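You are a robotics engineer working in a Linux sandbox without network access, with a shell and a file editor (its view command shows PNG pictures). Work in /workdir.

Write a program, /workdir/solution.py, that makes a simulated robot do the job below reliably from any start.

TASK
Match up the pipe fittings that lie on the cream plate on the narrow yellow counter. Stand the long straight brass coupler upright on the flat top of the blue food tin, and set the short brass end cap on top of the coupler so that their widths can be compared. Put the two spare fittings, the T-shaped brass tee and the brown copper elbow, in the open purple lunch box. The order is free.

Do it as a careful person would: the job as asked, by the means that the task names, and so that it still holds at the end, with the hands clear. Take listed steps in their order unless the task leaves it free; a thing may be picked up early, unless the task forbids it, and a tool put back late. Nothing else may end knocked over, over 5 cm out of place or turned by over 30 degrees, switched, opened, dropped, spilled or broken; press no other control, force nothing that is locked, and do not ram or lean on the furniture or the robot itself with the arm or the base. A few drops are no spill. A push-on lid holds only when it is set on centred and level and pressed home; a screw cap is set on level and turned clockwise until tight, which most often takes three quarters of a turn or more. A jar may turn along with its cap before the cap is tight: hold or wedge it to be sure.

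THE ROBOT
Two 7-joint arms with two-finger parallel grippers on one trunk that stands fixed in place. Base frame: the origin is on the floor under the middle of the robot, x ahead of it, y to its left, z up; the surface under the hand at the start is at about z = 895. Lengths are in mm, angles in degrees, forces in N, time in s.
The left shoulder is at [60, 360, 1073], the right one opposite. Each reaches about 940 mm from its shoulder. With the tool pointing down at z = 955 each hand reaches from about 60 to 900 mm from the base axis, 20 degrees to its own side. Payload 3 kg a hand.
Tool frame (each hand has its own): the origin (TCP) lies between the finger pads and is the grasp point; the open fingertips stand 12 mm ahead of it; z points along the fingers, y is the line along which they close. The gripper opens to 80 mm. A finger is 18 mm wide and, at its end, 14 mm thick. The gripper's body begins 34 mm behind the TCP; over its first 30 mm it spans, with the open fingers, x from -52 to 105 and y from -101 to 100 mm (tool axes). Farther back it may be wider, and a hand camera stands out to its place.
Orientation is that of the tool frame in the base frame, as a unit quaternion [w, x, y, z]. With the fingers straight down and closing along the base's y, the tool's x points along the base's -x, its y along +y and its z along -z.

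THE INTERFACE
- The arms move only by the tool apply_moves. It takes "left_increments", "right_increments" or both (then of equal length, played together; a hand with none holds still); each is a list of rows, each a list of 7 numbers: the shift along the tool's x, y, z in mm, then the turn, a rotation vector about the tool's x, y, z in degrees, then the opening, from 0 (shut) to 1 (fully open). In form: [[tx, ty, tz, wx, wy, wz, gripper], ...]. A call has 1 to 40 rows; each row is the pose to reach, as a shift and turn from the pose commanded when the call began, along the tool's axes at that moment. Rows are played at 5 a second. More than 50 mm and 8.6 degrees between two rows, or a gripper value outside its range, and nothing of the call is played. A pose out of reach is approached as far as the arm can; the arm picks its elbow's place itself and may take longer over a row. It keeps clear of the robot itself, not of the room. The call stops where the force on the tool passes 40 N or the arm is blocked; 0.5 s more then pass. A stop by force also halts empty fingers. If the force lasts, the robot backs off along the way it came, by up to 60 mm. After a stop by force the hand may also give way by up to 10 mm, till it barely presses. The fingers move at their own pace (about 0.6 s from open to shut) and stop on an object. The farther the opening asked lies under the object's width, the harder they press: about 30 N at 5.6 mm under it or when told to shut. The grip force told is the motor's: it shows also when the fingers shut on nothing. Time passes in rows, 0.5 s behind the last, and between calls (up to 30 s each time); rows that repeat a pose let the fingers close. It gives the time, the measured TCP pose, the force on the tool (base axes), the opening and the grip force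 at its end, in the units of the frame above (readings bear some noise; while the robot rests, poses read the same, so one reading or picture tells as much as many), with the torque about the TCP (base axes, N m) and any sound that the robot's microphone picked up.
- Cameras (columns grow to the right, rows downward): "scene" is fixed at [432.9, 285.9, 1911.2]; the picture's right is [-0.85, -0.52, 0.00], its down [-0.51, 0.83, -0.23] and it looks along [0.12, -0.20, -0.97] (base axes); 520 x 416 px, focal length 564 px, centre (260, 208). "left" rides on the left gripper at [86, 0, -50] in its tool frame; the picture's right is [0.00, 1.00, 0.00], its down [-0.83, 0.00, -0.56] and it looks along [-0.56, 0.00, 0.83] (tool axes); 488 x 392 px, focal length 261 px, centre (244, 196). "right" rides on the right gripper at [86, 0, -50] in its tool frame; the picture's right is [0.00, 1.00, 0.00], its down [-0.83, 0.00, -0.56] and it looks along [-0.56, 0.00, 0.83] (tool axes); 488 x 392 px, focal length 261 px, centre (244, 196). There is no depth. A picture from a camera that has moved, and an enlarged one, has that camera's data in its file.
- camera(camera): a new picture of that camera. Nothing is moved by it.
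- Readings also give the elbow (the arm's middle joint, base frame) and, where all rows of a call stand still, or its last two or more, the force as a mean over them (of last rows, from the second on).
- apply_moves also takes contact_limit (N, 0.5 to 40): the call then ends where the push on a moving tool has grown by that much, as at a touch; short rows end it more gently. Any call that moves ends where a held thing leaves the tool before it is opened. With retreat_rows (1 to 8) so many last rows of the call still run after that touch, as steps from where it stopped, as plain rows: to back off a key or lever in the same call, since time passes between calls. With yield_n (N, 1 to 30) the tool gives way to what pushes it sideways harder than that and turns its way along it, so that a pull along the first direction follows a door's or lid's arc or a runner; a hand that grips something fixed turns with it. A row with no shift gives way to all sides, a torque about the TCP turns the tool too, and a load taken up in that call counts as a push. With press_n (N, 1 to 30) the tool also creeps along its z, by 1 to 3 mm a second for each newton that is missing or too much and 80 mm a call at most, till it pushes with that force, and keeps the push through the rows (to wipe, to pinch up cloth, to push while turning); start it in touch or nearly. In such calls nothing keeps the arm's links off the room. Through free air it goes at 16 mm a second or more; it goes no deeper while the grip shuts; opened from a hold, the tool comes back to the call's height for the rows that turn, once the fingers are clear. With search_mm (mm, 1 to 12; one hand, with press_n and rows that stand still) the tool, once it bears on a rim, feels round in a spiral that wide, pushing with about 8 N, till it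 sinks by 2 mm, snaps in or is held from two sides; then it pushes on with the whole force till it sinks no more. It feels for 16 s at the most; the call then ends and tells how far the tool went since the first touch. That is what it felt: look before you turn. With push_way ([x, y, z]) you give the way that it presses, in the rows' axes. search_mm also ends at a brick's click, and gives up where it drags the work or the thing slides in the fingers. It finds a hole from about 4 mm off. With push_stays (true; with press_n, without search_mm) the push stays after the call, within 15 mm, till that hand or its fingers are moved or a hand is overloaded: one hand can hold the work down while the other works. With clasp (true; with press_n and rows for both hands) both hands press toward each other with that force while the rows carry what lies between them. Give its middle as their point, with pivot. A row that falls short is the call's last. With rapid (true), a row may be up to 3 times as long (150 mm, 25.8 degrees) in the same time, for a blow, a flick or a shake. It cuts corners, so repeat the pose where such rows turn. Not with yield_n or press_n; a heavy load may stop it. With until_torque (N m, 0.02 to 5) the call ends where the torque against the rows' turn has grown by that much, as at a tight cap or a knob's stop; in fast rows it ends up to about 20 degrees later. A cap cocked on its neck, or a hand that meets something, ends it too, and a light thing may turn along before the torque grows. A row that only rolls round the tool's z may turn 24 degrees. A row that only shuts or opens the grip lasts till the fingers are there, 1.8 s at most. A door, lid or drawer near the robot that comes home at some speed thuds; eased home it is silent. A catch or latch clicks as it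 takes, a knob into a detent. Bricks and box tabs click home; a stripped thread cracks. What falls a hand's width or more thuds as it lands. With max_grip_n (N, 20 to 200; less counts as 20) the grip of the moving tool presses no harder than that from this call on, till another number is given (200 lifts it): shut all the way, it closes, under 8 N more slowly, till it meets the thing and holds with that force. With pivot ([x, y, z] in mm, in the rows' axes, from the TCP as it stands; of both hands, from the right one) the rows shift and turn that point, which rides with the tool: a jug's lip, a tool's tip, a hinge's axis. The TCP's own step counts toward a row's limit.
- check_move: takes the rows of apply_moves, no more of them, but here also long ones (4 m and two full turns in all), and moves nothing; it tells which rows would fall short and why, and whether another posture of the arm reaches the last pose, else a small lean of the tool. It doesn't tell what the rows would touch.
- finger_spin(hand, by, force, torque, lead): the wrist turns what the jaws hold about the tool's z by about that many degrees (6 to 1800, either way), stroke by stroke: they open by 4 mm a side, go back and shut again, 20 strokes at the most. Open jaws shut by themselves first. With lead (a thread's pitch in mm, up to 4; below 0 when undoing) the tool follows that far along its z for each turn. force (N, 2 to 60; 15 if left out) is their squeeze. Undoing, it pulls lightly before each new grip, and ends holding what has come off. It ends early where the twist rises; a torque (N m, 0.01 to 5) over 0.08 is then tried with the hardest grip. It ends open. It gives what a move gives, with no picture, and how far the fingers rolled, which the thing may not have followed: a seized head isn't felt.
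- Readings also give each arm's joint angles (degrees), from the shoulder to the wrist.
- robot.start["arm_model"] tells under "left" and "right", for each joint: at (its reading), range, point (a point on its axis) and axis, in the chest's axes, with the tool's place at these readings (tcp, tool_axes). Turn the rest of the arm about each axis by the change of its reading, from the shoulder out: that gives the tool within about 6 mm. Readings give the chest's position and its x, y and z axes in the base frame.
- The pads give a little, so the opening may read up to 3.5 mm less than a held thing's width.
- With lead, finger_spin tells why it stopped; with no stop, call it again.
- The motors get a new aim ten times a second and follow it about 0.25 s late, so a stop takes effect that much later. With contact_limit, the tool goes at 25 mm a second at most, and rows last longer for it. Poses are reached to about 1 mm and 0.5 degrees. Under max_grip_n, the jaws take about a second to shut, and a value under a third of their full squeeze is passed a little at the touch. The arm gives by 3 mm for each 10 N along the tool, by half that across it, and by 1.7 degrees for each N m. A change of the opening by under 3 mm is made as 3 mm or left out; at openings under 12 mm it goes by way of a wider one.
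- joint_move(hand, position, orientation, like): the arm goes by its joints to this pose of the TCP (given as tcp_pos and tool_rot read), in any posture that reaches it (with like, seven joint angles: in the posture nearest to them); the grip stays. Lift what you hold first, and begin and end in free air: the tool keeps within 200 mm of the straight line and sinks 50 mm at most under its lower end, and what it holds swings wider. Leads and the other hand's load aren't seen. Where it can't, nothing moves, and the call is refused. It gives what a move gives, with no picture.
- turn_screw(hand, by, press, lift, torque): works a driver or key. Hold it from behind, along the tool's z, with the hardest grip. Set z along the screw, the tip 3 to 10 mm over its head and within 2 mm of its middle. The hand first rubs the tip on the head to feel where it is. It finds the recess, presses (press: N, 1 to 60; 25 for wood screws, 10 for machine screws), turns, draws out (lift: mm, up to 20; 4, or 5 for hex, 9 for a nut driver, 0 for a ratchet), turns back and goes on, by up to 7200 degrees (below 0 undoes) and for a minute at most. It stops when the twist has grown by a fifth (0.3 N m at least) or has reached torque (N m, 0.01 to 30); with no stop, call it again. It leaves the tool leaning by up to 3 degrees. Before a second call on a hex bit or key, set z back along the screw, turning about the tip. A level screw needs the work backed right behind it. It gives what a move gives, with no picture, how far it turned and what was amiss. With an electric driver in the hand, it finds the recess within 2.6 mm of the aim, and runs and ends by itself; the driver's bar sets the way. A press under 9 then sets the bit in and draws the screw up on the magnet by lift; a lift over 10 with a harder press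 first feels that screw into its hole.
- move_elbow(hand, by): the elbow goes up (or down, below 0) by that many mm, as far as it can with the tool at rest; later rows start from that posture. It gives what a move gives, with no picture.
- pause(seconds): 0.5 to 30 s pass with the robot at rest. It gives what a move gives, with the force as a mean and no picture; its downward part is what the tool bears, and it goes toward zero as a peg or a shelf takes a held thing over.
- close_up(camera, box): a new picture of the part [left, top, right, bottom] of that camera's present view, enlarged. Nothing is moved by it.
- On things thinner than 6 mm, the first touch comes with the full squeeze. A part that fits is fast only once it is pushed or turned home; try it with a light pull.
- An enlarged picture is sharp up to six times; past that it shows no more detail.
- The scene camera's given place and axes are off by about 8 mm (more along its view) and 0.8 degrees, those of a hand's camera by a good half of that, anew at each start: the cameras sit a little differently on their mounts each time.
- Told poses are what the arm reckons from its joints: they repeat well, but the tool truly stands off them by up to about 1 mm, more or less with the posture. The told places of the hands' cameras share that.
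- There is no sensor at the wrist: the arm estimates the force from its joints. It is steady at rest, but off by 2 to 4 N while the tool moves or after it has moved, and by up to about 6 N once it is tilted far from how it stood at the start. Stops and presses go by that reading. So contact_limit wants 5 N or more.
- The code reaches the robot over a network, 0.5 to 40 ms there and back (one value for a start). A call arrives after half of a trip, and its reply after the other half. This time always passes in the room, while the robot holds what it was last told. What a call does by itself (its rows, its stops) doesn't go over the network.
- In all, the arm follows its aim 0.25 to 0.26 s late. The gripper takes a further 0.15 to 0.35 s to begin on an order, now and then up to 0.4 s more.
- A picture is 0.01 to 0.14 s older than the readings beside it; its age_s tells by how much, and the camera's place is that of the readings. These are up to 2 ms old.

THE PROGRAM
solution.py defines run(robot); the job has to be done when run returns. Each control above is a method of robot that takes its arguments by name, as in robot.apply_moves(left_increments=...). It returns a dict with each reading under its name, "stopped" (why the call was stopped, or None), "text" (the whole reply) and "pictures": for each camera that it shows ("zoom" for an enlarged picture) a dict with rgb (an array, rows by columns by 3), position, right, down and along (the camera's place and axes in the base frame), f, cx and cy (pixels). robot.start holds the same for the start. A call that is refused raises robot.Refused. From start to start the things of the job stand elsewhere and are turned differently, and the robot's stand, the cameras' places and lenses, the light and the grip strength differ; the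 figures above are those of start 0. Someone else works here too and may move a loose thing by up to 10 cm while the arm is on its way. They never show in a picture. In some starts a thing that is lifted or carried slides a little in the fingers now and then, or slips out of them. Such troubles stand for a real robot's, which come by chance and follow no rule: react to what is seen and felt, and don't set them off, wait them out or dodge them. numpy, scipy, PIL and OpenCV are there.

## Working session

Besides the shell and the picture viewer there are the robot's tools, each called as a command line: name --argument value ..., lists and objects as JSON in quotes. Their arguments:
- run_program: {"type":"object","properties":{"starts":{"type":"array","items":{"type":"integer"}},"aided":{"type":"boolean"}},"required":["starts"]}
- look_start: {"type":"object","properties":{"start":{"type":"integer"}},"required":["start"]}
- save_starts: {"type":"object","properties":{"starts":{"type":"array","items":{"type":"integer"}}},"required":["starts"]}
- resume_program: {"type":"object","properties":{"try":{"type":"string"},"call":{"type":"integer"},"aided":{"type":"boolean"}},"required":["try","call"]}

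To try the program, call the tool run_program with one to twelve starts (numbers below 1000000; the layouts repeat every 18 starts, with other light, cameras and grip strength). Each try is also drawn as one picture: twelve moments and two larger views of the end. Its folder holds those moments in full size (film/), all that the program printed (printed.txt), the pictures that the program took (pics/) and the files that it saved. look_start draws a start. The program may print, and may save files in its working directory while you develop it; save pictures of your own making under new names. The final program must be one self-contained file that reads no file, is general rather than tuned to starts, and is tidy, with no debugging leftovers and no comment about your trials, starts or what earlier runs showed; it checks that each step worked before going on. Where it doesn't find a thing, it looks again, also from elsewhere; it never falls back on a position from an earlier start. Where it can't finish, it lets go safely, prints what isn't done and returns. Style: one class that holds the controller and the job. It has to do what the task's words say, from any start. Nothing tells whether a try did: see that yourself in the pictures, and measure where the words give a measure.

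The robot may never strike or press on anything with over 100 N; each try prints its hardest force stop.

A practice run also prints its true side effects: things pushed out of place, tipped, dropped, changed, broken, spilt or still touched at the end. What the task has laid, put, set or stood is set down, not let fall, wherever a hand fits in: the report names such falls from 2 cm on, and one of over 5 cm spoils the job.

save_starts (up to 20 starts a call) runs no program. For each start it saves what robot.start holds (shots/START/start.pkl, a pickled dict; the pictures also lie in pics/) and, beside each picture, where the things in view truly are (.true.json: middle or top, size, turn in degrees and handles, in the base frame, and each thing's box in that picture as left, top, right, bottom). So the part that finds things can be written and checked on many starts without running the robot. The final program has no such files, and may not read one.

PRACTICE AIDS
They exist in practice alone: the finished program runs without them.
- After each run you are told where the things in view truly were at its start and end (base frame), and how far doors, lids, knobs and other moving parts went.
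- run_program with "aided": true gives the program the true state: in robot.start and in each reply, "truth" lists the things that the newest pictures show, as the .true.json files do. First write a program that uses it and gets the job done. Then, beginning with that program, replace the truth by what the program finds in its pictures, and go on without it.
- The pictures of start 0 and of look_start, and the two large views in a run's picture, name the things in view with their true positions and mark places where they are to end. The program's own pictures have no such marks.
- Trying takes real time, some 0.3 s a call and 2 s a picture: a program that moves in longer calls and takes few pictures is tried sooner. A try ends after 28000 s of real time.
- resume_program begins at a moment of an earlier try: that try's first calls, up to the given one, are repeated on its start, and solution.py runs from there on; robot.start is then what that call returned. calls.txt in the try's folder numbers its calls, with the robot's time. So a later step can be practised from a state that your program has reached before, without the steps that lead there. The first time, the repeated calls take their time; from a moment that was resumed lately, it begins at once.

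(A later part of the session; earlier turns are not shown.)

View /workdir/pics/z.png

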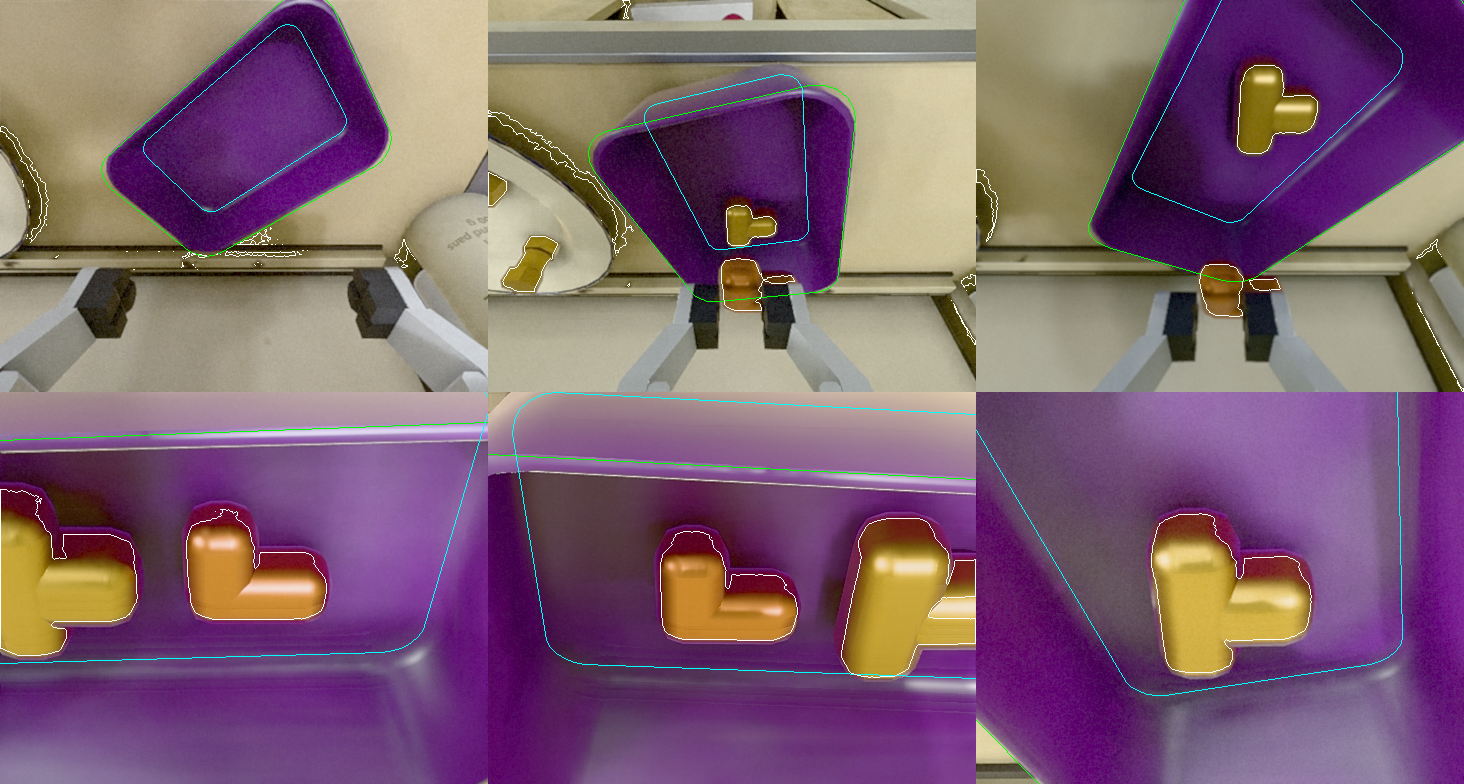

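```bash
cd /workdir && ls && ls exp runs && cat solution.py && cat exp/vis.py && cat exp/fitpad.py
```

```text
exp
mont.py
mz.py
pics
runs
shots
solution.py
start0
summ.py
exp:
base.py
cals.pkl
col.py
fitall.py
fitcal.py
fitpad.py
fitshape.py
grid.py
rail.py
tinbox.py
vis.py

runs:
002_start15
003_start0
003_start1
003_start2
003_start3
003_start4
003_start5
004_start3
005_start9
006_start10
006_start11
006_start12
006_start13
006_start14
006_start15
006_start16
006_start17
006_start6
006_start7
006_start8
006_start9
import numpy as np, cv2, pickle
from scipy.spatial.transform import Rotation as Rot
def quat_R(q): return Rot.from_quat([q[1],q[2],q[3],q[0]]).as_matrix()
DOWN=np.diag([-1.,1,-1])
def pose_R(yaw,tilt):
    return Rot.from_euler('z',yaw,degrees=True).as_matrix()@Rot.from_euler('y',-tilt,degrees=True).as_matrix()@DOWN
class B:
    def __init__(s,robot):
        s.r=robot; s.last=robot.start; s.g={'left':1.,'right':1.}; s.truth={}; s.note(robot.start); s.log=[]
    def note(s,rep):
        if 'left_tcp_pos' in rep: s.last=rep
        for t in rep.get('truth',[]) or []: s.truth[t['name']]=t
        return rep
    def pose(s,h): return np.array(s.last[h+'_tcp_pos']),quat_R(s.last[h+'_tool_rot'])
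    def rows(s,h,p,R,step=40,g=None):
        p0,R0=s.pose(h); d=R0.T@(np.array(p)-p0); w=Rot.from_matrix(R0.T@R).as_rotvec(degrees=True)
        n=int(max(1,np.ceil(np.linalg.norm(d)/step),np.ceil(np.linalg.norm(w)/7)))
        if g is not None: s.g[h]=g
        return [[*map(float,d*k/n),*map(float,w*k/n),s.g[h]] for k in range(1,n+1)]
    def go(s,h,p,R,step=40,g=None,**kw):
        rep=s.note(s.r.apply_moves(**{h+'_increments':s.rows(h,p,R,step,g)},**kw))
        q,Q=s.pose(h)
        s.say('go',h,np.round(p,1),'err',np.round(q-p,1),np.round(Rot.from_matrix(Q@R.T).as_rotvec(degrees=True),2),'t',rep['time'],rep['stopped'],'F',rep[h+'_force'],'op',rep[h+'_opening'],rep[h+'_grasp_force'],'pics',list(rep.get('pictures',{})))
        return rep
    def grip(s,h,g,**kw):
        s.g[h]=g
        rep=s.note(s.r.apply_moves(**{h+'_increments':[[0,0,0,0,0,0,g]]},**kw))
        s.say('grip',rep[h+'_opening'],rep[h+'_grasp_force'],rep['time'],rep[h+'_force'])
        return rep
    def zoom(s,h,P,half):
        rep=s.note(s.r.camera(camera=h)); c=rep['pictures'][h]
        d=np.array(P)-c['position']; z=d@c['along']; u=c['cx']+c['f']*(d@c['right'])/z; v=c['cy']+c['f']*(d@c['down'])/z
        hw=c['f']*half/z
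        box=[int(max(0,u-hw)),int(max(0,v-hw*.8)),int(min(488,u+hw)),int(min(392,v+hw*.8))]
        rep=s.note(s.r.close_up(camera=h,box=box)); z=rep['pictures']['zoom']
        s.say('zoom',box,{k:(v if k!='rgb' else v.shape) for k,v in z.items()},rep.get('time'))
        return z
    def say(s,*a):
        with open('log.txt','a') as f: print(*a,file=f)
def run(robot):
    b=B(robot); T=b.truth; out=[]
    NAMES=['pipe coupler','pipe cap','pipe tee','pipe elbow','food tin','lunch box','enamel plate']
    seen={}; st={'held':None}
    def track(tag):
        for n in NAMES:
            if n in T:
                v=(tuple(int(a) for a in T[n]['centre']),int(T[n]['yaw']),T[n]['tilt'])
                if n!=st['held'] and n in seen and (np.abs(np.array(v[0])-seen[n][0]).max()>3 or abs(v[2]-seen[n][2])>3): print('MOVED',b.last['time'],tag,n,seen[n],'->',v)
                seen[n]=v
    def look(h,tag,P=None,half=40,box=None):
        if P is not None:
            p,R=b.pose(h); c=p+R@[86,0,-50]; d=np.array(P)-c; z=d@(R@[-.56,0,.83]); u=244+261*(d@R[:,1])/z; v=196+261*(d@(R@[-.83,0,-.56]))/z; hw=261*half/z
            box=[int(max(0,u-hw)),int(max(0,v-hw*.8)),int(min(488,u+hw)),int(min(392,v+hw*.8))]
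        rep=b.note(robot.close_up(camera=h,box=box) if box else robot.camera(camera=h))
        out.append(dict(tag=tag,cam=h,pic=rep['pictures']['zoom' if box else h],pose=b.pose(h if h!='scene' else 'left'),op=b.last.get(h+'_opening'),truth={k:dict(v) for k,v in T.items()},held=st['held']))
        track(tag)
    def C(n): return np.array(T[n]['centre'])
    def held(h,n,tag):
        p,R=b.pose(h); look(h,tag,p+R@[0,0,12],55)
        if b.last[h+'_opening']<8: look(h,'lost');look('scene','lost')
        o=R.T@(C(n)-p)
        if tag!='gripped' and (np.abs(o-st['o']).max()>2.5): print('SLID',b.last['time'],tag,n,np.round(st['o']),np.round(o),'at',T[n]['centre'],'tilt',T[n]['tilt'],'op',b.last[h+'_opening'],st.get('why'))
        st['o']=o
        return b.last[h+'_opening']>8
    def go(*a,**k):
        rep=b.go(*a,**k); st['why']=(rep['stopped'],np.round(b.pose(a[0])[0])) if rep['stopped'] else None
        if 'sound' in rep['text']: print([l for l in rep['text'].split('\n') if 'sound' in l])
        return rep
    def pick(h,n,off,yaw,tilt,op):
        R=pose_R(yaw,tilt)
        go(h,C(n)+off+[-10,0,50],R,g=op/80)
        look(h,'pre',C(n),50)
        go(h,C(n)+off+[0,0,30],R)
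        c=C(n); look(h,'pre2',C(n),50)
        if np.abs(c-C(n)).max()>3: return False
        go(h,C(n)+off,R,step=5,contact_limit=8)
        st['held']=n
        b.grip(h,0)
        if b.last[h+'_grasp_force']<5: b.grip(h,0)
        if not held(h,n,'gripped'): return False
        p,_=b.pose(h)
        go(h,p+[0,0,50],R,step=15)
        return held(h,n,'lifted')
    def place(h,n,dest,half,yaw,tilt,z):
        R=pose_R(yaw,tilt)
        p,R0=b.pose(h)
        go(h,[p[0]-20,p[1],z],R0)
        if b.last[h+'_opening']<8: return held(h,n,'up')
        d=dest()
        go(h,[d[0]-10,d[1],z],R)
        look(h,'overfull')
        if not held(h,n,'over'): return False
        d=dest(); p,_=b.pose(h); o=C(n)-p
        go(h,d+[0,0,half+12]-o,R,step=20)
        if not held(h,n,'low'): return False
        d=dest(); p,_=b.pose(h); o=C(n)-p
        go(h,d+[0,0,half-6]-o,R,step=2,contact_limit=6)
        b.grip(h,(b.last[h+'_opening']+12)/80)
        p,_=b.pose(h)
        go(h,p+[0,0,60],R,step=20)
        look(h,'left',C(n),60); st['held']=None
        return True
    def survey(h,first):
        st['held']=None
        pl=C('enamel plate'); go(h,[pl[0]-50,pl[1],1080],pose_R(0,10),g=1)
        look(h,'survey')
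        if first:
            look(h,'plate',pl,100); look(h,'fl',box=[60,260,160,340+20]); look(h,'fr',box=[328,260,428,340+20])
    def up(h):
        p,R=b.pose(h); go(h,[p[0]-10,p[1],max(p[2],1080)],R,g=1)
    track('start')
    go('right',[480,-330,1180],pose_R(0,0))
    def inbox(s):
        a=np.radians(T['lunch box']['yaw']); return C('lunch box')*[1,1,0]+[-np.sin(a)*s,np.cos(a)*s,899]
    for n,off,yaw,op in (('pipe tee',[0,1.5,11],0,51),('pipe elbow',[-12,-8,11],0,27)):
        for k in range(2):
            survey('left',n=='pipe tee' and k==0)
            if C(n)[2]<880: break
            if pick('left',n,off,yaw+(T[n]['yaw']+90)%180-90 if abs((T[n]['yaw']+90)%180-90)<45 else 0,12,op) and place('left',n,lambda:inbox(25 if 'tee' in n else -25),11 if 'tee' in n else 9,0,12,1000): break
            up('left')
    up('left'); go('left',[480,330,1180],pose_R(0,0))
    for k in range(2):
        survey('right',k==0)
        if T['pipe coupler']['tilt']>20 and T['pipe coupler']['tilt']<160: break
        if pick('right','pipe coupler',[0,0,8],30,12,38) and place('right','pipe coupler',lambda:C('food tin')+[0,0,50],21,0,12,1075): break
        up('right')
    up('right')
    for k in range(2):
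        survey('right',False)
        if C('pipe coupler')[2]<1000 or C('pipe cap')[2]<880: break
        if pick('right','pipe cap',[1,-1,11],-34,12,38) and place('right','pipe cap',lambda:C('pipe coupler')+[0,0,21],9,0,12,1095): break
        up('right')
    up('right'); go('right',[480,-330,1180],pose_R(0,0))
    look('scene','end')
    pickle.dump(out,open('out.pkl','wb'))
import numpy as np, cv2, pickle, itertools
from scipy.spatial.transform import Rotation as Rot
from scipy.optimize import least_squares
def prism(n,r,z0,z1,ph=0):
    a=np.radians(ph+np.arange(n)*360/n); return np.array([[r*np.cos(t),r*np.sin(t),z] for z in (z0,z1) for t in a])
def bar(lo,hi,r):
    d=np.array([v for v in itertools.product((-1,0,1),repeat=3) if any(v)],float); 
    lo=np.array(lo,float)+r; hi=np.array(hi,float)-r; pts=[]
    for s in itertools.product((-1,1),repeat=3):
        c=np.where(np.array(s)>0,hi,lo)
        for v in itertools.product((0,1),repeat=3):
            if any(v): u=np.array(v)*s; pts.append(c+r*u/np.linalg.norm(u))
    return np.array(pts)
def shapes(p):
    h=24/3**.5
    return {'pipe coupler':[prism(6,h,-21,-p['neck'],30),prism(12,p['nr'],-p['neck'],p['neck']),prism(6,h,p['neck'],21,30)],
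     'pipe cap':[prism(6,28/3**.5,-9,p['ctop'],30)],
     'pipe tee':[bar([-24,-20.5,-11],[24,p['ty'],11],p['tr']),bar([-p['tb'],-10,-p['tz']],[p['tb'],20.5,p['tz']],p['tr2'])],
     'pipe elbow':[bar([-16,-18.5,-9],[p['ex2'],p['ey'],9],p['er']),bar([p['ex'],p['ey2'],-9],[16,18.5,9],p['er'])]}
P0=dict(neck=9,nr=10.5,ctop=9,ty=1.5,tr=7,tb=11,tz=11,tr2=7,ey=-.5,ex=-2,ex2=16,ey2=-18.5,er=6)
def proj(v,P):
    d=(P-v['position'])@v['R']; return np.c_[v['cx']+v['f']*d[:,0]/d[:,2],v['cy']+v['f']*d[:,1]/d[:,2]]
def view(o,cal=np.zeros(6)):
    p=o['pic']; R=np.c_[p['right'],p['down'],p['along']]
    return dict(position=p['position']+R@cal[:3],R=R@Rot.from_rotvec(np.radians(cal[3:])).as_matrix(),f=p['f'],cx=p['cx'],cy=p['cy'],rgb=p['rgb'])
def sd(hulls,pts):
    out=np.full(len(pts),1e9)
    for q in hulls:
        h=cv2.convexHull(q.astype(np.float32),returnPoints=False)[:,0]; h=q[h]
        e=np.roll(h,-1,0)-h; n=np.c_[e[:,1],-e[:,0]]; n/=np.linalg.norm(n,axis=1)[:,None]+1e-12
        out=np.minimum(out,(pts@n.T-(h*n).sum(1)).max(1))
    return out
def fill(hulls,shape):
    m=np.zeros(shape[:2],np.uint8)
    for q in hulls: cv2.fillConvexPoly(m,np.round((cv2.convexHull(q.astype(np.float32))-.5)*16).astype(np.int32),1,shift=4)
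    return m
def tpose(t): return np.array(t['centre']),Rot.from_euler('z',t['yaw'],degrees=True).as_matrix()
def metal(rgb):
    f=cv2.GaussianBlur(rgb.astype(np.float32),(0,0),.8); r,g,b=f[...,0],f[...,1],f[...,2]
    return ((b<.24*r)&(g<1.02*r)&(r>40)).astype(np.uint8)
def outline(rgb,m,step=5,minarea=500):
    f=cv2.GaussianBlur(rgb.astype(np.float32),(0,0),1.0)
    G=np.sqrt((cv2.Sobel(f,-1,1,0)**2+cv2.Sobel(f,-1,0,1)**2).sum(2))
    sm=cv2.GaussianBlur(m.astype(np.float32),(0,0),2.5); gx,gy=cv2.Sobel(sm,-1,1,0),cv2.Sobel(sm,-1,0,1)
    c=np.vstack([c[:,0] for c in cv2.findContours(m,cv2.RETR_EXTERNAL,cv2.CHAIN_APPROX_NONE)[0] if cv2.contourArea(c)>minarea])[::step]
    c=c[(c[:,0]>5)&(c[:,1]>5)&(c[:,0]<482)&(c[:,1]<386)]
    n=-np.c_[gx[c[:,1],c[:,0]],gy[c[:,1],c[:,0]]]; n/=np.linalg.norm(n,axis=1)[:,None]+1e-9
    t=np.arange(-2,6.01,.25); p=(c[:,None]+t[None,:,None]*n[:,None]).astype(np.float32)
    g=cv2.remap(G,p[...,0],p[...,1],cv2.INTER_CUBIC); k=g.argmax(1)
    return p[np.arange(len(c)),k]+.5
from vis import *
cals=pickle.load(open('cals.pkl','rb')); D=[]
def pad(rgb):
    f=cv2.GaussianBlur(rgb.astype(np.float32),(0,0),1.5).max(2)
    lo,hi=np.percentile(f,[8,55]); m=(f<lo+.42*(hi-lo)).astype(np.uint8)
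    m=cv2.morphologyEx(cv2.morphologyEx(m,cv2.MORPH_CLOSE,np.ones((7,7))),cv2.MORPH_OPEN,cv2.getStructuringElement(cv2.MORPH_ELLIPSE,(21,21)))
    n,l,st,c=cv2.connectedComponentsWithStats(m); k=1+st[1:,4].argmax(); return c[k]+.5,st[k]
for s in range(6,18):
    out=pickle.load(open(f'../runs/006_start{s}/out.pkl','rb'))
    for cam in ('left','right'):
        for tag,sg in (('fl',-1),('fr',1)):
            o=[o for o in out if o['cam']==cam and o['tag']==tag][0]; c,st=pad(o['pic']['rgb']); D.append((o,sg,c,cals[s,cam],st))
print([ (d[4][4]//100,d[4][1],d[4][1]+d[4][3]) for d in D[:16]] .__repr__().replace('np.int32',''))
def res(x):
    r=[]
    for o,sg,c,cal,st in D:
        v=view(o,cal); p,R=o['pose']; r+=list((proj(v,(p+R@[x[0],sg*(o['op']/2+x[1]),x[2]])[None])[0]-c)*100/v['f'])
    return np.array(r)
x=least_squares(res,[0,4,3.]).x; print(x.round(2)); r=res(x).reshape(-1,4); print(r.std(0).round(2),r.mean(0).round(2))
# translation-only calibration against the full one, judged at points ahead of the tool
E=[]
for a,b in zip(D[::2],D[1::2]):
    def f(t):
        r=[]
        for o,sg,c,cal,st in (a,b):
            v=view(o,np.r_[t[:3],0,0,t[3]]); p,R=o['pose']; r+=list(proj(v,(p+R@[x[0],sg*(o['op']/2+x[1]),x[2]])[None])[0]-c)
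        return r
    t=least_squares(f,np.zeros(4)).x; p,R=a[0]['pose']; v0=view(a[0],a[3]); v1=view(a[0],np.r_[t[:3],0,0,t[3]]); e=[]
    for q in ([0,0,10],[0,0,60],[-20,0,160]):
        Q=p+R@q; d=v0['R'].T@(Q-v0['position']); e+=list(R.T@(v1['position']+v1['R']@d-Q))
    E.append(e+[t[3]-a[3][5]])
E=np.array(E); print(E.mean(0).round(2),E.std(0).round(2),np.abs(E).max(0).round(2),sep='\n')
```

```bash
cd /workdir && cat summ.py mz.py; ls shots/0 shots/0/pics; cat shots/0/pics/000_scene.true.json | head -80; ls runs/006_start6 runs/006_start6/pics | head -80
```

```text
import pickle,json,sys,glob
for i in map(int,sys.argv[1:]):
    s=pickle.load(open(f'shots/{i}/start.pkl','rb'))
    T={}
    for c in ['scene','left','right']:
        for t in json.load(open(f'shots/{i}/pics/000_{c}.true.json'))['things']:
            T.setdefault(t['name'],t).setdefault('cams','');T[t['name']]['cams']+=c[0]
    print('---',i,'L',s['left_tcp_pos'],s['left_tool_rot'],'R',s['right_tcp_pos'],s['right_tool_rot'],'chest',s['chest position'],'scene',s['pictures']['scene']['position'],s['pictures']['scene']['f'], s['pictures']['left']['f'],s['pictures']['right']['f'])
    for n in sorted(T):
        t=T[n]; print('   ',n,t.get('centre'),t.get('size'),t.get('yaw'),t.get('tilt'),t.get('foot_top_z'),t['cams'])
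import sys,cv2,numpy as np,glob
out=sys.argv[1]; cols=int(sys.argv[2]); fs=sys.argv[3:]
ims=[]
for f in fs:
    im=cv2.imread(f); im=cv2.resize(im,(488,392)) if im.shape[:2]!=(392,488) else im
    cv2.putText(im,f.split('/')[-1][:-4],(5,20),0,0.6,(0,255,255),2); ims.append(im)
while len(ims)%cols: ims.append(ims[0]*0)
cv2.imwrite(out,np.vstack([np.hstack(ims[k:k+cols]) for k in range(0,len(ims),cols)]))
shots/0:
pics
start.pkl

shots/0/pics:
000_left.json
000_left.png
000_left.true.json
000_right.json
000_right.png
000_right.true.json
000_scene.json
000_scene.png
000_scene.true.json
{"time_s": 0.0, "things": [{"name": "pipe coupler", "centre": [715.0, 90.0, 921.0], "size": [24.0, 28.0, 42.0], "yaw": 0.0, "tilt": 0, "foot_top_z": [900.0, 942.0], "box": [175, 159, 193, 179]}, {"name": "food tin", "centre": [642.0, -164.0, 945.0], "size": [66.0, 66.0, 100.0], "yaw": 24.0, "tilt": 0, "foot_top_z": [895.0, 995.0], "box": [271, 47, 310, 103]}, {"name": "pipe cap", "centre": [635.0, 90.0, 909.0], "size": [28.0, 32.0, 18.0], "yaw": 2.0, "tilt": 0, "foot_top_z": [900.0, 918.0], "box": [212, 184, 230, 201]}, {"name": "pipe tee", "centre": [648.0, 22.0, 911.0], "size": [48.0, 41.0, 22.0], "yaw": 0.0, "tilt": 0, "foot_top_z": [900.0, 922.0], "box": [225, 145, 250, 170]}, {"name": "lunch box", "centre": [636.0, 416.0, 920.0], "size": [115.0, 175.0, 48.0], "yaw": 93.0, "tilt": 0, "foot_top_z": [895.0, 944.0], "box": [58, 297, 172, 400]}, {"name": "pipe elbow", "centre": [711.0, 20.0, 909.0], "size": [32.0, 37.0, 18.0], "yaw": 0.0, "tilt": 0, "foot_top_z": [900.0, 918.0], "box": [196, 131, 218, 150]}, {"name": "right hutch door", "centre": [815.0, -368.0, 1199.0], "handles": [[811.0, -100.0, 1210.0]], "moves": "slides", "axis": [0.0, 1.0, 0.0], "now": 0.0, "shut_open": [0.0, 500.0], "box":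 [156, 0, 246, 89]}, {"name": "left hutch door", "centre": [826.0, 197.0, 1199.0], "handles": [[822.0, 450.0, 1210.0]], "moves": "slides", "axis": [0.0, -1.0, 0.0], "now": 0.0, "shut_open": [0.0, 500.0], "box": [0, 0, 180, 329]}, {"name": "enamel plate", "centre": [674.0, 50.0, 907.0], "size": [230.0, 230.0, 24.0], "yaw": 0.0, "tilt": 0, "foot_top_z": [895.0, 919.0], "box": [153, 106, 277, 224]}]}runs/006_start6:
calls.txt
film
film.png
log.txt
out.pkl
pics
printed.txt
solution.py

runs/006_start6/pics:
000_left.json
000_left.png
000_right.json
000_right.png
000_scene.json
000_scene.png
003_left.json
003_left.png
004_zoom.json
004_zoom.png
005_zoom.json
005_zoom.png
006_zoom.json
006_zoom.png
009_zoom.json
009_zoom.png
011_zoom.json
011_zoom.png
014_zoom.json
014_zoom.png
017_zoom.json
017_zoom.png
020_left.json
020_left.png
021_zoom.json
021_zoom.png
023_zoom.json
023_zoom.png
028_zoom.json
028_zoom.png
030_left.json
030_left.png
033_zoom.json
033_zoom.png
035_zoom.json
035_zoom.png
038_zoom.json
038_zoom.png
041_zoom.json
041_zoom.png
044_left.json
044_left.png
045_zoom.json
045_zoom.png
047_zoom.json
047_zoom.png
052_zoom.json
052_zoom.png
057_right.json
057_right.png
058_zoom.json
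058_zoom.png
059_zoom.json
059_zoom.png
060_zoom.json
060_zoom.png
062_zoom.json
062_zoom.png
064_zoom.json
064_zoom.png
068_zoom.json
068_zoom.png
070_zoom.json
070_zoom.png
073_right.json
073_right.png
074_zoom.json
074_zoom.png
077_zoom.json
```

```bash
cd /workdir && python3 - <<'E'
import pickle,cv2,numpy as np
out=pickle.load(open('runs/006_start6/out.pkl','rb'))
print([(i,o['tag'],o['cam']) for i,o in enumerate(out)])
sel=[0,1,2,3,4,6,8,9,10,11,12,13]
ims=[]
for i in sel:
    im=cv2.resize(out[i]['pic']['rgb'][...,::-1].copy(),(488,392)); cv2.putText(im,f"{i} {out[i]['tag']}",(5,20),0,.6,(0,255,255),2); ims.append(im)
cv2.imwrite('pics/z.png',np.vstack([np.hstack(ims[k:k+4]) for k in range(0,12,4)]))
E
python3 summ.py 0 1 2 3 | cut -c1-220
```

```text
[(0, 'survey', 'left'), (1, 'plate', 'left'), (2, 'fl', 'left'), (3, 'fr', 'left'), (4, 'pre', 'left'), (5, 'pre2', 'left'), (6, 'gripped', 'left'), (7, 'lifted', 'left'), (8, 'overfull', 'left'), (9, 'over', 'left'), (10, 'low', 'left'), (11, 'left', 'left'), (12, 'survey', 'left'), (13, 'pre', 'left'), (14, 'pre2', 'left'), (15, 'gripped', 'left'), (16, 'lifted', 'left'), (17, 'overfull', 'left'), (18, 'over', 'left'), (19, 'low', 'left'), (20, 'left', 'left'), (21, 'survey', 'right'), (22, 'plate', 'right'), (23, 'fl', 'right'), (24, 'fr', 'right'), (25, 'pre', 'right'), (26, 'pre2', 'right'), (27, 'gripped', 'right'), (28, 'lifted', 'right'), (29, 'overfull', 'right'), (30, 'over', 'right'), (31, 'low', 'right'), (32, 'left', 'right'), (33, 'survey', 'right'), (34, 'pre', 'right'), (35, 'pre2', 'right'), (36, 'gripped', 'right'), (37, 'lifted', 'right'), (38, 'overfull', 'right'), (39, 'over', 'right'), (40, 'low', 'right'), (41, 'left', 'right'), (42, 'end', 'scene')]
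--- 0 L [461.3, 256.2, 1169.8] [0.001, 0.001, 1.0, 0.0] R [595.3, -125.8, 1262.3] [0.0, 0.0, 1.0, 0.0] chest [0.0, -0.1, 1073.1] scene [ 432.9  285.9 1911.2] 563.7 261.2 261.2
    enamel plate [674.0, 50.0, 907.0] [230.0, 230.0, 24.0] 0.0 0 [895.0, 919.0] slr
    food tin [642.0, -164.0, 945.0] [66.0, 66.0, 100.0] 24.0 0 [895.0, 995.0] slr
    left hutch door [826.0, 197.0, 1199.0] None None None None slr
    lunch box [636.0, 416.0, 920.0] [115.0, 175.0, 48.0] 93.0 0 [895.0, 944.0] slr
    pipe cap [635.0, 90.0, 909.0] [28.0, 32.0, 18.0] 2.0 0 [900.0, 918.0] slr
    pipe coupler [715.0, 90.0, 921.0] [24.0, 28.0, 42.0] 0.0 0 [900.0, 942.0] slr
    pipe elbow [711.0, 20.0, 909.0] [32.0, 37.0, 18.0] 0.0 0 [900.0, 918.0] slr
    pipe tee [648.0, 22.0, 911.0] [48.0, 41.0, 22.0] 0.0 0 [900.0, 922.0] slr
    right hutch door [815.0, -368.0, 1199.0] None None None None slr
--- 1 L [481.9, 192.7, 1220.6] [0.0, -0.001, 1.0, 0.0] R [450.9, -270.7, 1161.4] [-0.001, 0.0, 1.0, 0.0] chest [0.1, 0.1, 1073.0] scene [ 591.2  -88.1 1930.8] 401.0 261.2 261.2
    enamel plate [674.0, -50.0, 907.0] [230.0, 230.0, 24.0] 0.0 0 [895.0, 919.0] slr
    food tin [736.0, -274.0, 945.0] [66.0, 66.0, 100.0] 135.0 0 [895.0, 995.0] slr
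    left hutch door [826.0, 97.0, 1199.0] None None None None slr
    lunch box [682.0, 259.0, 919.0] [115.0, 175.0, 48.0] -20.0 0 [895.0, 943.0] slr
    pipe cap [635.0, -10.0, 909.0] [28.0, 32.0, 18.0] 2.0 0 [900.0, 918.0] slr
    pipe coupler [715.0, -10.0, 921.0] [24.0, 28.0, 42.0] 0.0 0 [900.0, 942.0] slr
    pipe elbow [711.0, -80.0, 909.0] [32.0, 37.0, 18.0] 0.0 0 [900.0, 918.0] slr
    pipe tee [648.0, -78.0, 911.0] [48.0, 41.0, 22.0] 0.0 0 [900.0, 922.0] slr
    right hutch door [815.0, -468.0, 1199.0] None None None None slr
--- 2 L [615.0, 214.8, 1211.8] [0.0, 0.0, 1.0, 0.0] R [597.2, -260.3, 1208.3] [0.0, 0.0, 1.0, 0.0] chest [-0.1, -0.3, 1073.0] scene [ 789.  -218.7 2291.8] 571.5 261.2 261.2
    dish paste tub [755.0, 462.0, 968.0] [98.0, 98.0, 146.0] -70.0 0 [895.0, 1040.0] slr
    dish soap bottle [835.0, 488.0, 1026.0] [66.0, 66.0, 262.0] 0.0 0 [895.0, 1157.0] slr
    enamel plate [674.0, -50.0, 907.0] [230.0, 230.0, 24.0] 0.0 0 [895.0, 919.0] slr
    food tin [635.0, -362.0, 945.0] [66.0, 66.0, 100.0] -2.0 0 [895.0, 995.0] slr
    left hutch door [826.0, 97.0, 1199.0] None None None None slr
    lunch box [689.0, 287.0, 919.0] [115.0, 175.0, 48.0] -85.0 0 [895.0, 943.0] slr
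    pipe cap [635.0, -10.0, 909.0] [28.0, 32.0, 18.0] 2.0 0 [900.0, 918.0] slr
    pipe coupler [715.0, -10.0, 921.0] [24.0, 28.0, 42.0] 0.0 0 [900.0, 942.0] slr
    pipe elbow [711.0, -80.0, 909.0] [32.0, 37.0, 18.0] 0.0 0 [900.0, 918.0] slr
    pipe tee [648.0, -78.0, 911.0] [48.0, 41.0, 22.0] 0.0 0 [900.0, 922.0] slr
    right hutch door [815.0, -468.0, 1199.0] None None None None slr
    shelf cloth [851.0, -174.0, 1506.0] None None None None slr
    water carboy [674.0, -665.0, 1110.0] [196.0, 196.0, 430.0] -75.0 0 [895.0, 1325.0] slr
--- 3 L [512.0, 189.0, 1233.2] [0.0, -0.001, 1.0, 0.0] R [614.1, -265.1, 1198.3] [0.0, 0.0, 1.0, 0.0] chest [-0.0, -0.1, 1073.1] scene [ 605.1  146.6 1896.3] 421.0 261.2 261.2
    enamel plate [724.0, -50.0, 907.0] [230.0, 230.0, 24.0] 0.0 0 [895.0, 919.0] slr
    food tin [739.0, -266.0, 945.0] [66.0, 66.0, 100.0] 13.0 0 [895.0, 995.0] slr
    left hutch door [876.0, 97.0, 1199.0] None None None None slr
    lunch box [690.0, 222.0, 919.0] [115.0, 175.0, 48.0] -17.0 0 [895.0, 943.0] slr
    pipe cap [685.0, -10.0, 909.0] [28.0, 32.0, 18.0] 2.0 0 [900.0, 918.0] slr
    pipe coupler [765.0, -10.0, 921.0] [24.0, 28.0, 42.0] 0.0 0 [900.0, 942.0] slr
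    pipe elbow [761.0, -80.0, 909.0] [32.0, 37.0, 18.0] 0.0 0 [900.0, 918.0] slr
    pipe tee [698.0, -78.0, 911.0] [48.0, 41.0, 22.0] 0.0 0 [900.0, 922.0] slr
    right hutch door [865.0, -468.0, 1199.0] None None None None slr
    shelf cloth [901.0, -174.0, 1506.0] None None None None slr
    water carboy [724.0, -665.0, 1110.0] [196.0, 196.0, 430.0] -75.0 0 [895.0, 1325.0] slr
```

View /workdir/pics/z.png

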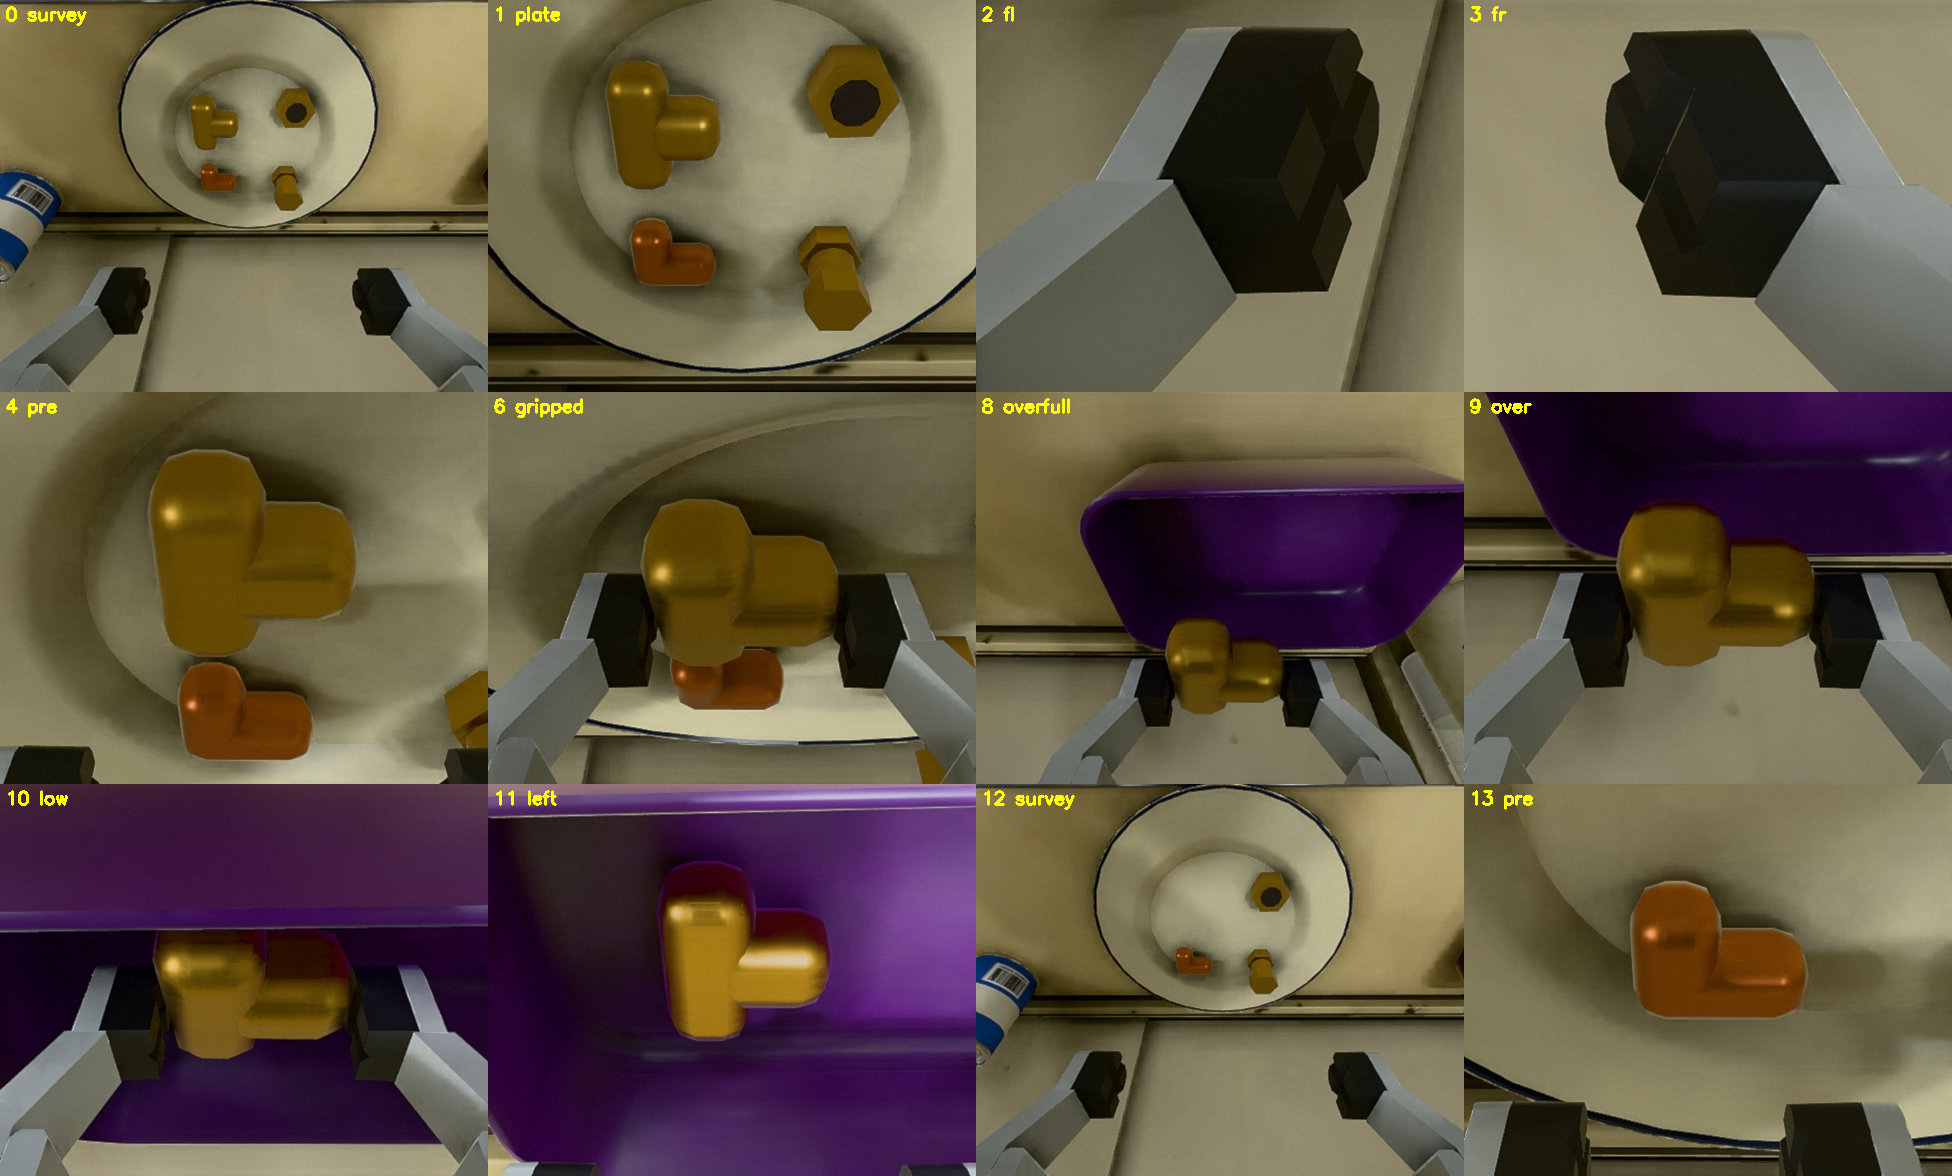

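View /workdir/start0/pics/000_scene.png

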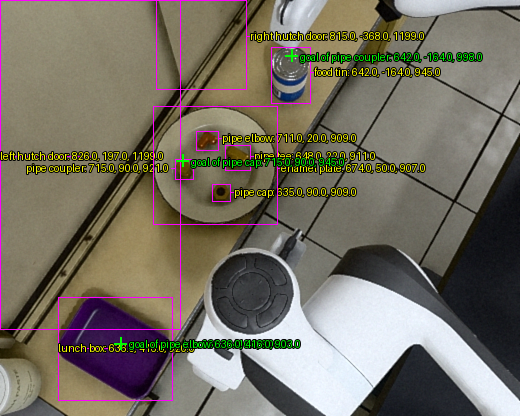

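```bash
cd /workdir && grep -H "SLID\|MOVED" runs/00[36]*/printed.txt | cut -c6-230; cat exp/tinbox.py; cat exp/rail.py; tail -5 runs/006_start6/calls.txt | cut -c1-200
```

```text
006_start12/printed.txt:SLID 10.3 lifted pipe tee [ 2.  1. 10.] [ 3.  1. 16.] at [648.0, -25.0, 955.0] tilt 2 op 40.3 None
006_start12/printed.txt:SLID 13.5 over pipe tee [ 3.  1. 16.] [ 4.  1. 22.] at [712.0, 303.0, 977.0] tilt 4 op 39.9 None
006_start13/printed.txt:SLID 15.7 over pipe tee [ 2.  0. 11.] [ 3.  1. 16.] at [688.0, 283.0, 983.0] tilt 0 op 40.7 None
006_start13/printed.txt:SLID 75.6 over pipe cap [ 2.  0. 11.] [ 5. -0. 17.] at [693.0, -223.0, 1078.0] tilt 2 op 26.8 None
006_start15/printed.txt:SLID 14.9 low pipe tee [ 2. -1. 10.] [ 3. -1. 15.] at [697.0, 302.0, 917.0] tilt 1 op 40.2 None
006_start15/printed.txt:SLID 72.9 over pipe cap [ 5.  1. 10.] [ 6.  1. 14.] at [721.0, -170.0, 1082.0] tilt 4 op 26.7 None
006_start16/printed.txt:SLID 72.8 over pipe cap [ 4. -0.  9.] [ 5. -0. 15.] at [687.0, -324.0, 1078.0] tilt 2 op 26.6 None
006_start9/printed.txt:SLID 14.9 over pipe tee [ 2. -0. 10.] [ 3. -0. 15.] at [630.0, 317.0, 985.0] tilt 0 op 40.3 None
from vis import *
cals=pickle.load(open('cals.pkl','rb'))
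ims=[];profs=[]
for s in (6,8,9,10,13,15):
    out=pickle.load(open(f'../runs/006_start{s}/out.pkl','rb')); o=[o for o in out if o['cam']=='right' and o['tag']=='overfull'][0]; v=view(o,cals[s,'right']); c=o['truth']['food tin']['centre']
    a=np.radians(np.linspace(130,230,40)); zs=np.arange(885,1005)
    P=np.array([[c[0]+33*np.cos(t),c[1]+33*np.sin(t),z] for z in zs for t in a]); u=(proj(v,P)-.5).reshape(len(zs),-1,2).astype(np.float32)
    im=cv2.remap(v['rgb'],u[...,0],u[...,1],cv2.INTER_LINEAR).astype(float); b=((im[...,2]>1.2*im[...,1])&(im[...,2]>1.5*im[...,0])).mean(1)
    print(s,zs[1:][np.diff((b>.4).astype(int))!=0],im[95].mean(0).round())
def rr(a,b,r,z,c,yaw):
    t=np.radians(np.arange(0,360,15)+7.5); q=np.c_[np.sign(np.cos(t))*(a-r)+r*np.cos(t),np.sign(np.sin(t))*(b-r)+r*np.sin(t),np.full(len(t),z)]
    return q@Rot.from_euler('z',yaw,degrees=True).as_matrix().T+[c[0],c[1],0]
o=pickle.load(open('../runs/005_start9/out.pkl','rb'))[-1]; L=[(o,view(o,cals[9,'left']))]
for s,tag,k in ((11,'overfull',1),(10,'overfull',1),(6,'left',1),(14,'left',1),(11,'left',0)):
    out=pickle.load(open(f'../runs/006_start{s}/out.pkl','rb')); o=[o for o in out if o['tag']==tag][k]; L.append((o,view(o,cals[s,'left'])))
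for o,v in L:
    im=(255*(v['rgb'][:,:,::-1]/255.)**.6).astype(np.uint8).copy(); t=o['truth']['lunch box']
    for q,col in ((rr(57.5,87.5,20,943,t['centre'],t['yaw']),(0,255,0)),(rr(45,75,12,899,t['centre'],t['yaw']),(255,255,0))):
        cv2.polylines(im,[proj(v,q).astype(np.int32)],True,col,1)
    cv2.drawContours(im,cv2.findContours(metal(v['rgb']),0,1)[0],-1,(255,255,255),1)
    ims.append(im)
cv2.imwrite('../pics/z.png',np.vstack([np.hstack(ims[:3]),np.hstack(ims[3:])]))
from vis import *
cals=pickle.load(open('cals.pkl','rb'))
def rect(v,xs,ys,z):
    G=np.stack(np.meshgrid(xs,ys,indexing='ij'),-1); P=np.c_[G.reshape(-1,2),np.full(G.size//2,z)]; u=(proj(v,P)-.5).reshape(len(xs),len(ys),2).astype(np.float32)
    return cv2.remap(v['rgb'],u[...,0],u[...,1],cv2.INTER_LINEAR)
ims=[]
for s,cam,tag,k in ((6,'left','survey',0),(7,'right','survey',0),(12,'left','overfull',0),(10,'right','overfull',0),(8,'right','overfull',1)):
    out=pickle.load(open(f'../runs/006_start{s}/out.pkl','rb')); o=[o for o in out if o['cam']==cam and o['tag']==tag][k]; v=view(o,cals[s,cam]); pl=o['truth']['enamel plate']['centre']
    xs=pl[0]+np.arange(-150,200); im=rect(v,xs,v['position'][1]+np.arange(-300,300),895)
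    g=np.median(im.mean(2),axis=1); print(s,(v['position']-[pl[0],0,895]).round(),'back',g[250:330:2].astype(int).tolist(),'front',g[10:44:2].astype(int).tolist())
    ims.append(im[:,:,::-1])
    if tag=='overfull': ims.append(cv2.resize(v['rgb'][:,:,::-1],(600,482))[:350])
cv2.imwrite('../pics/z.png',np.vstack([np.hstack(ims[k:k+2]) for k in (0,2,4,6)]))
93 77.9 s apply_moves
94 77.9 s close_up
95 79.2 s apply_moves
96 81.2 s apply_moves
97 81.3 s camera
```

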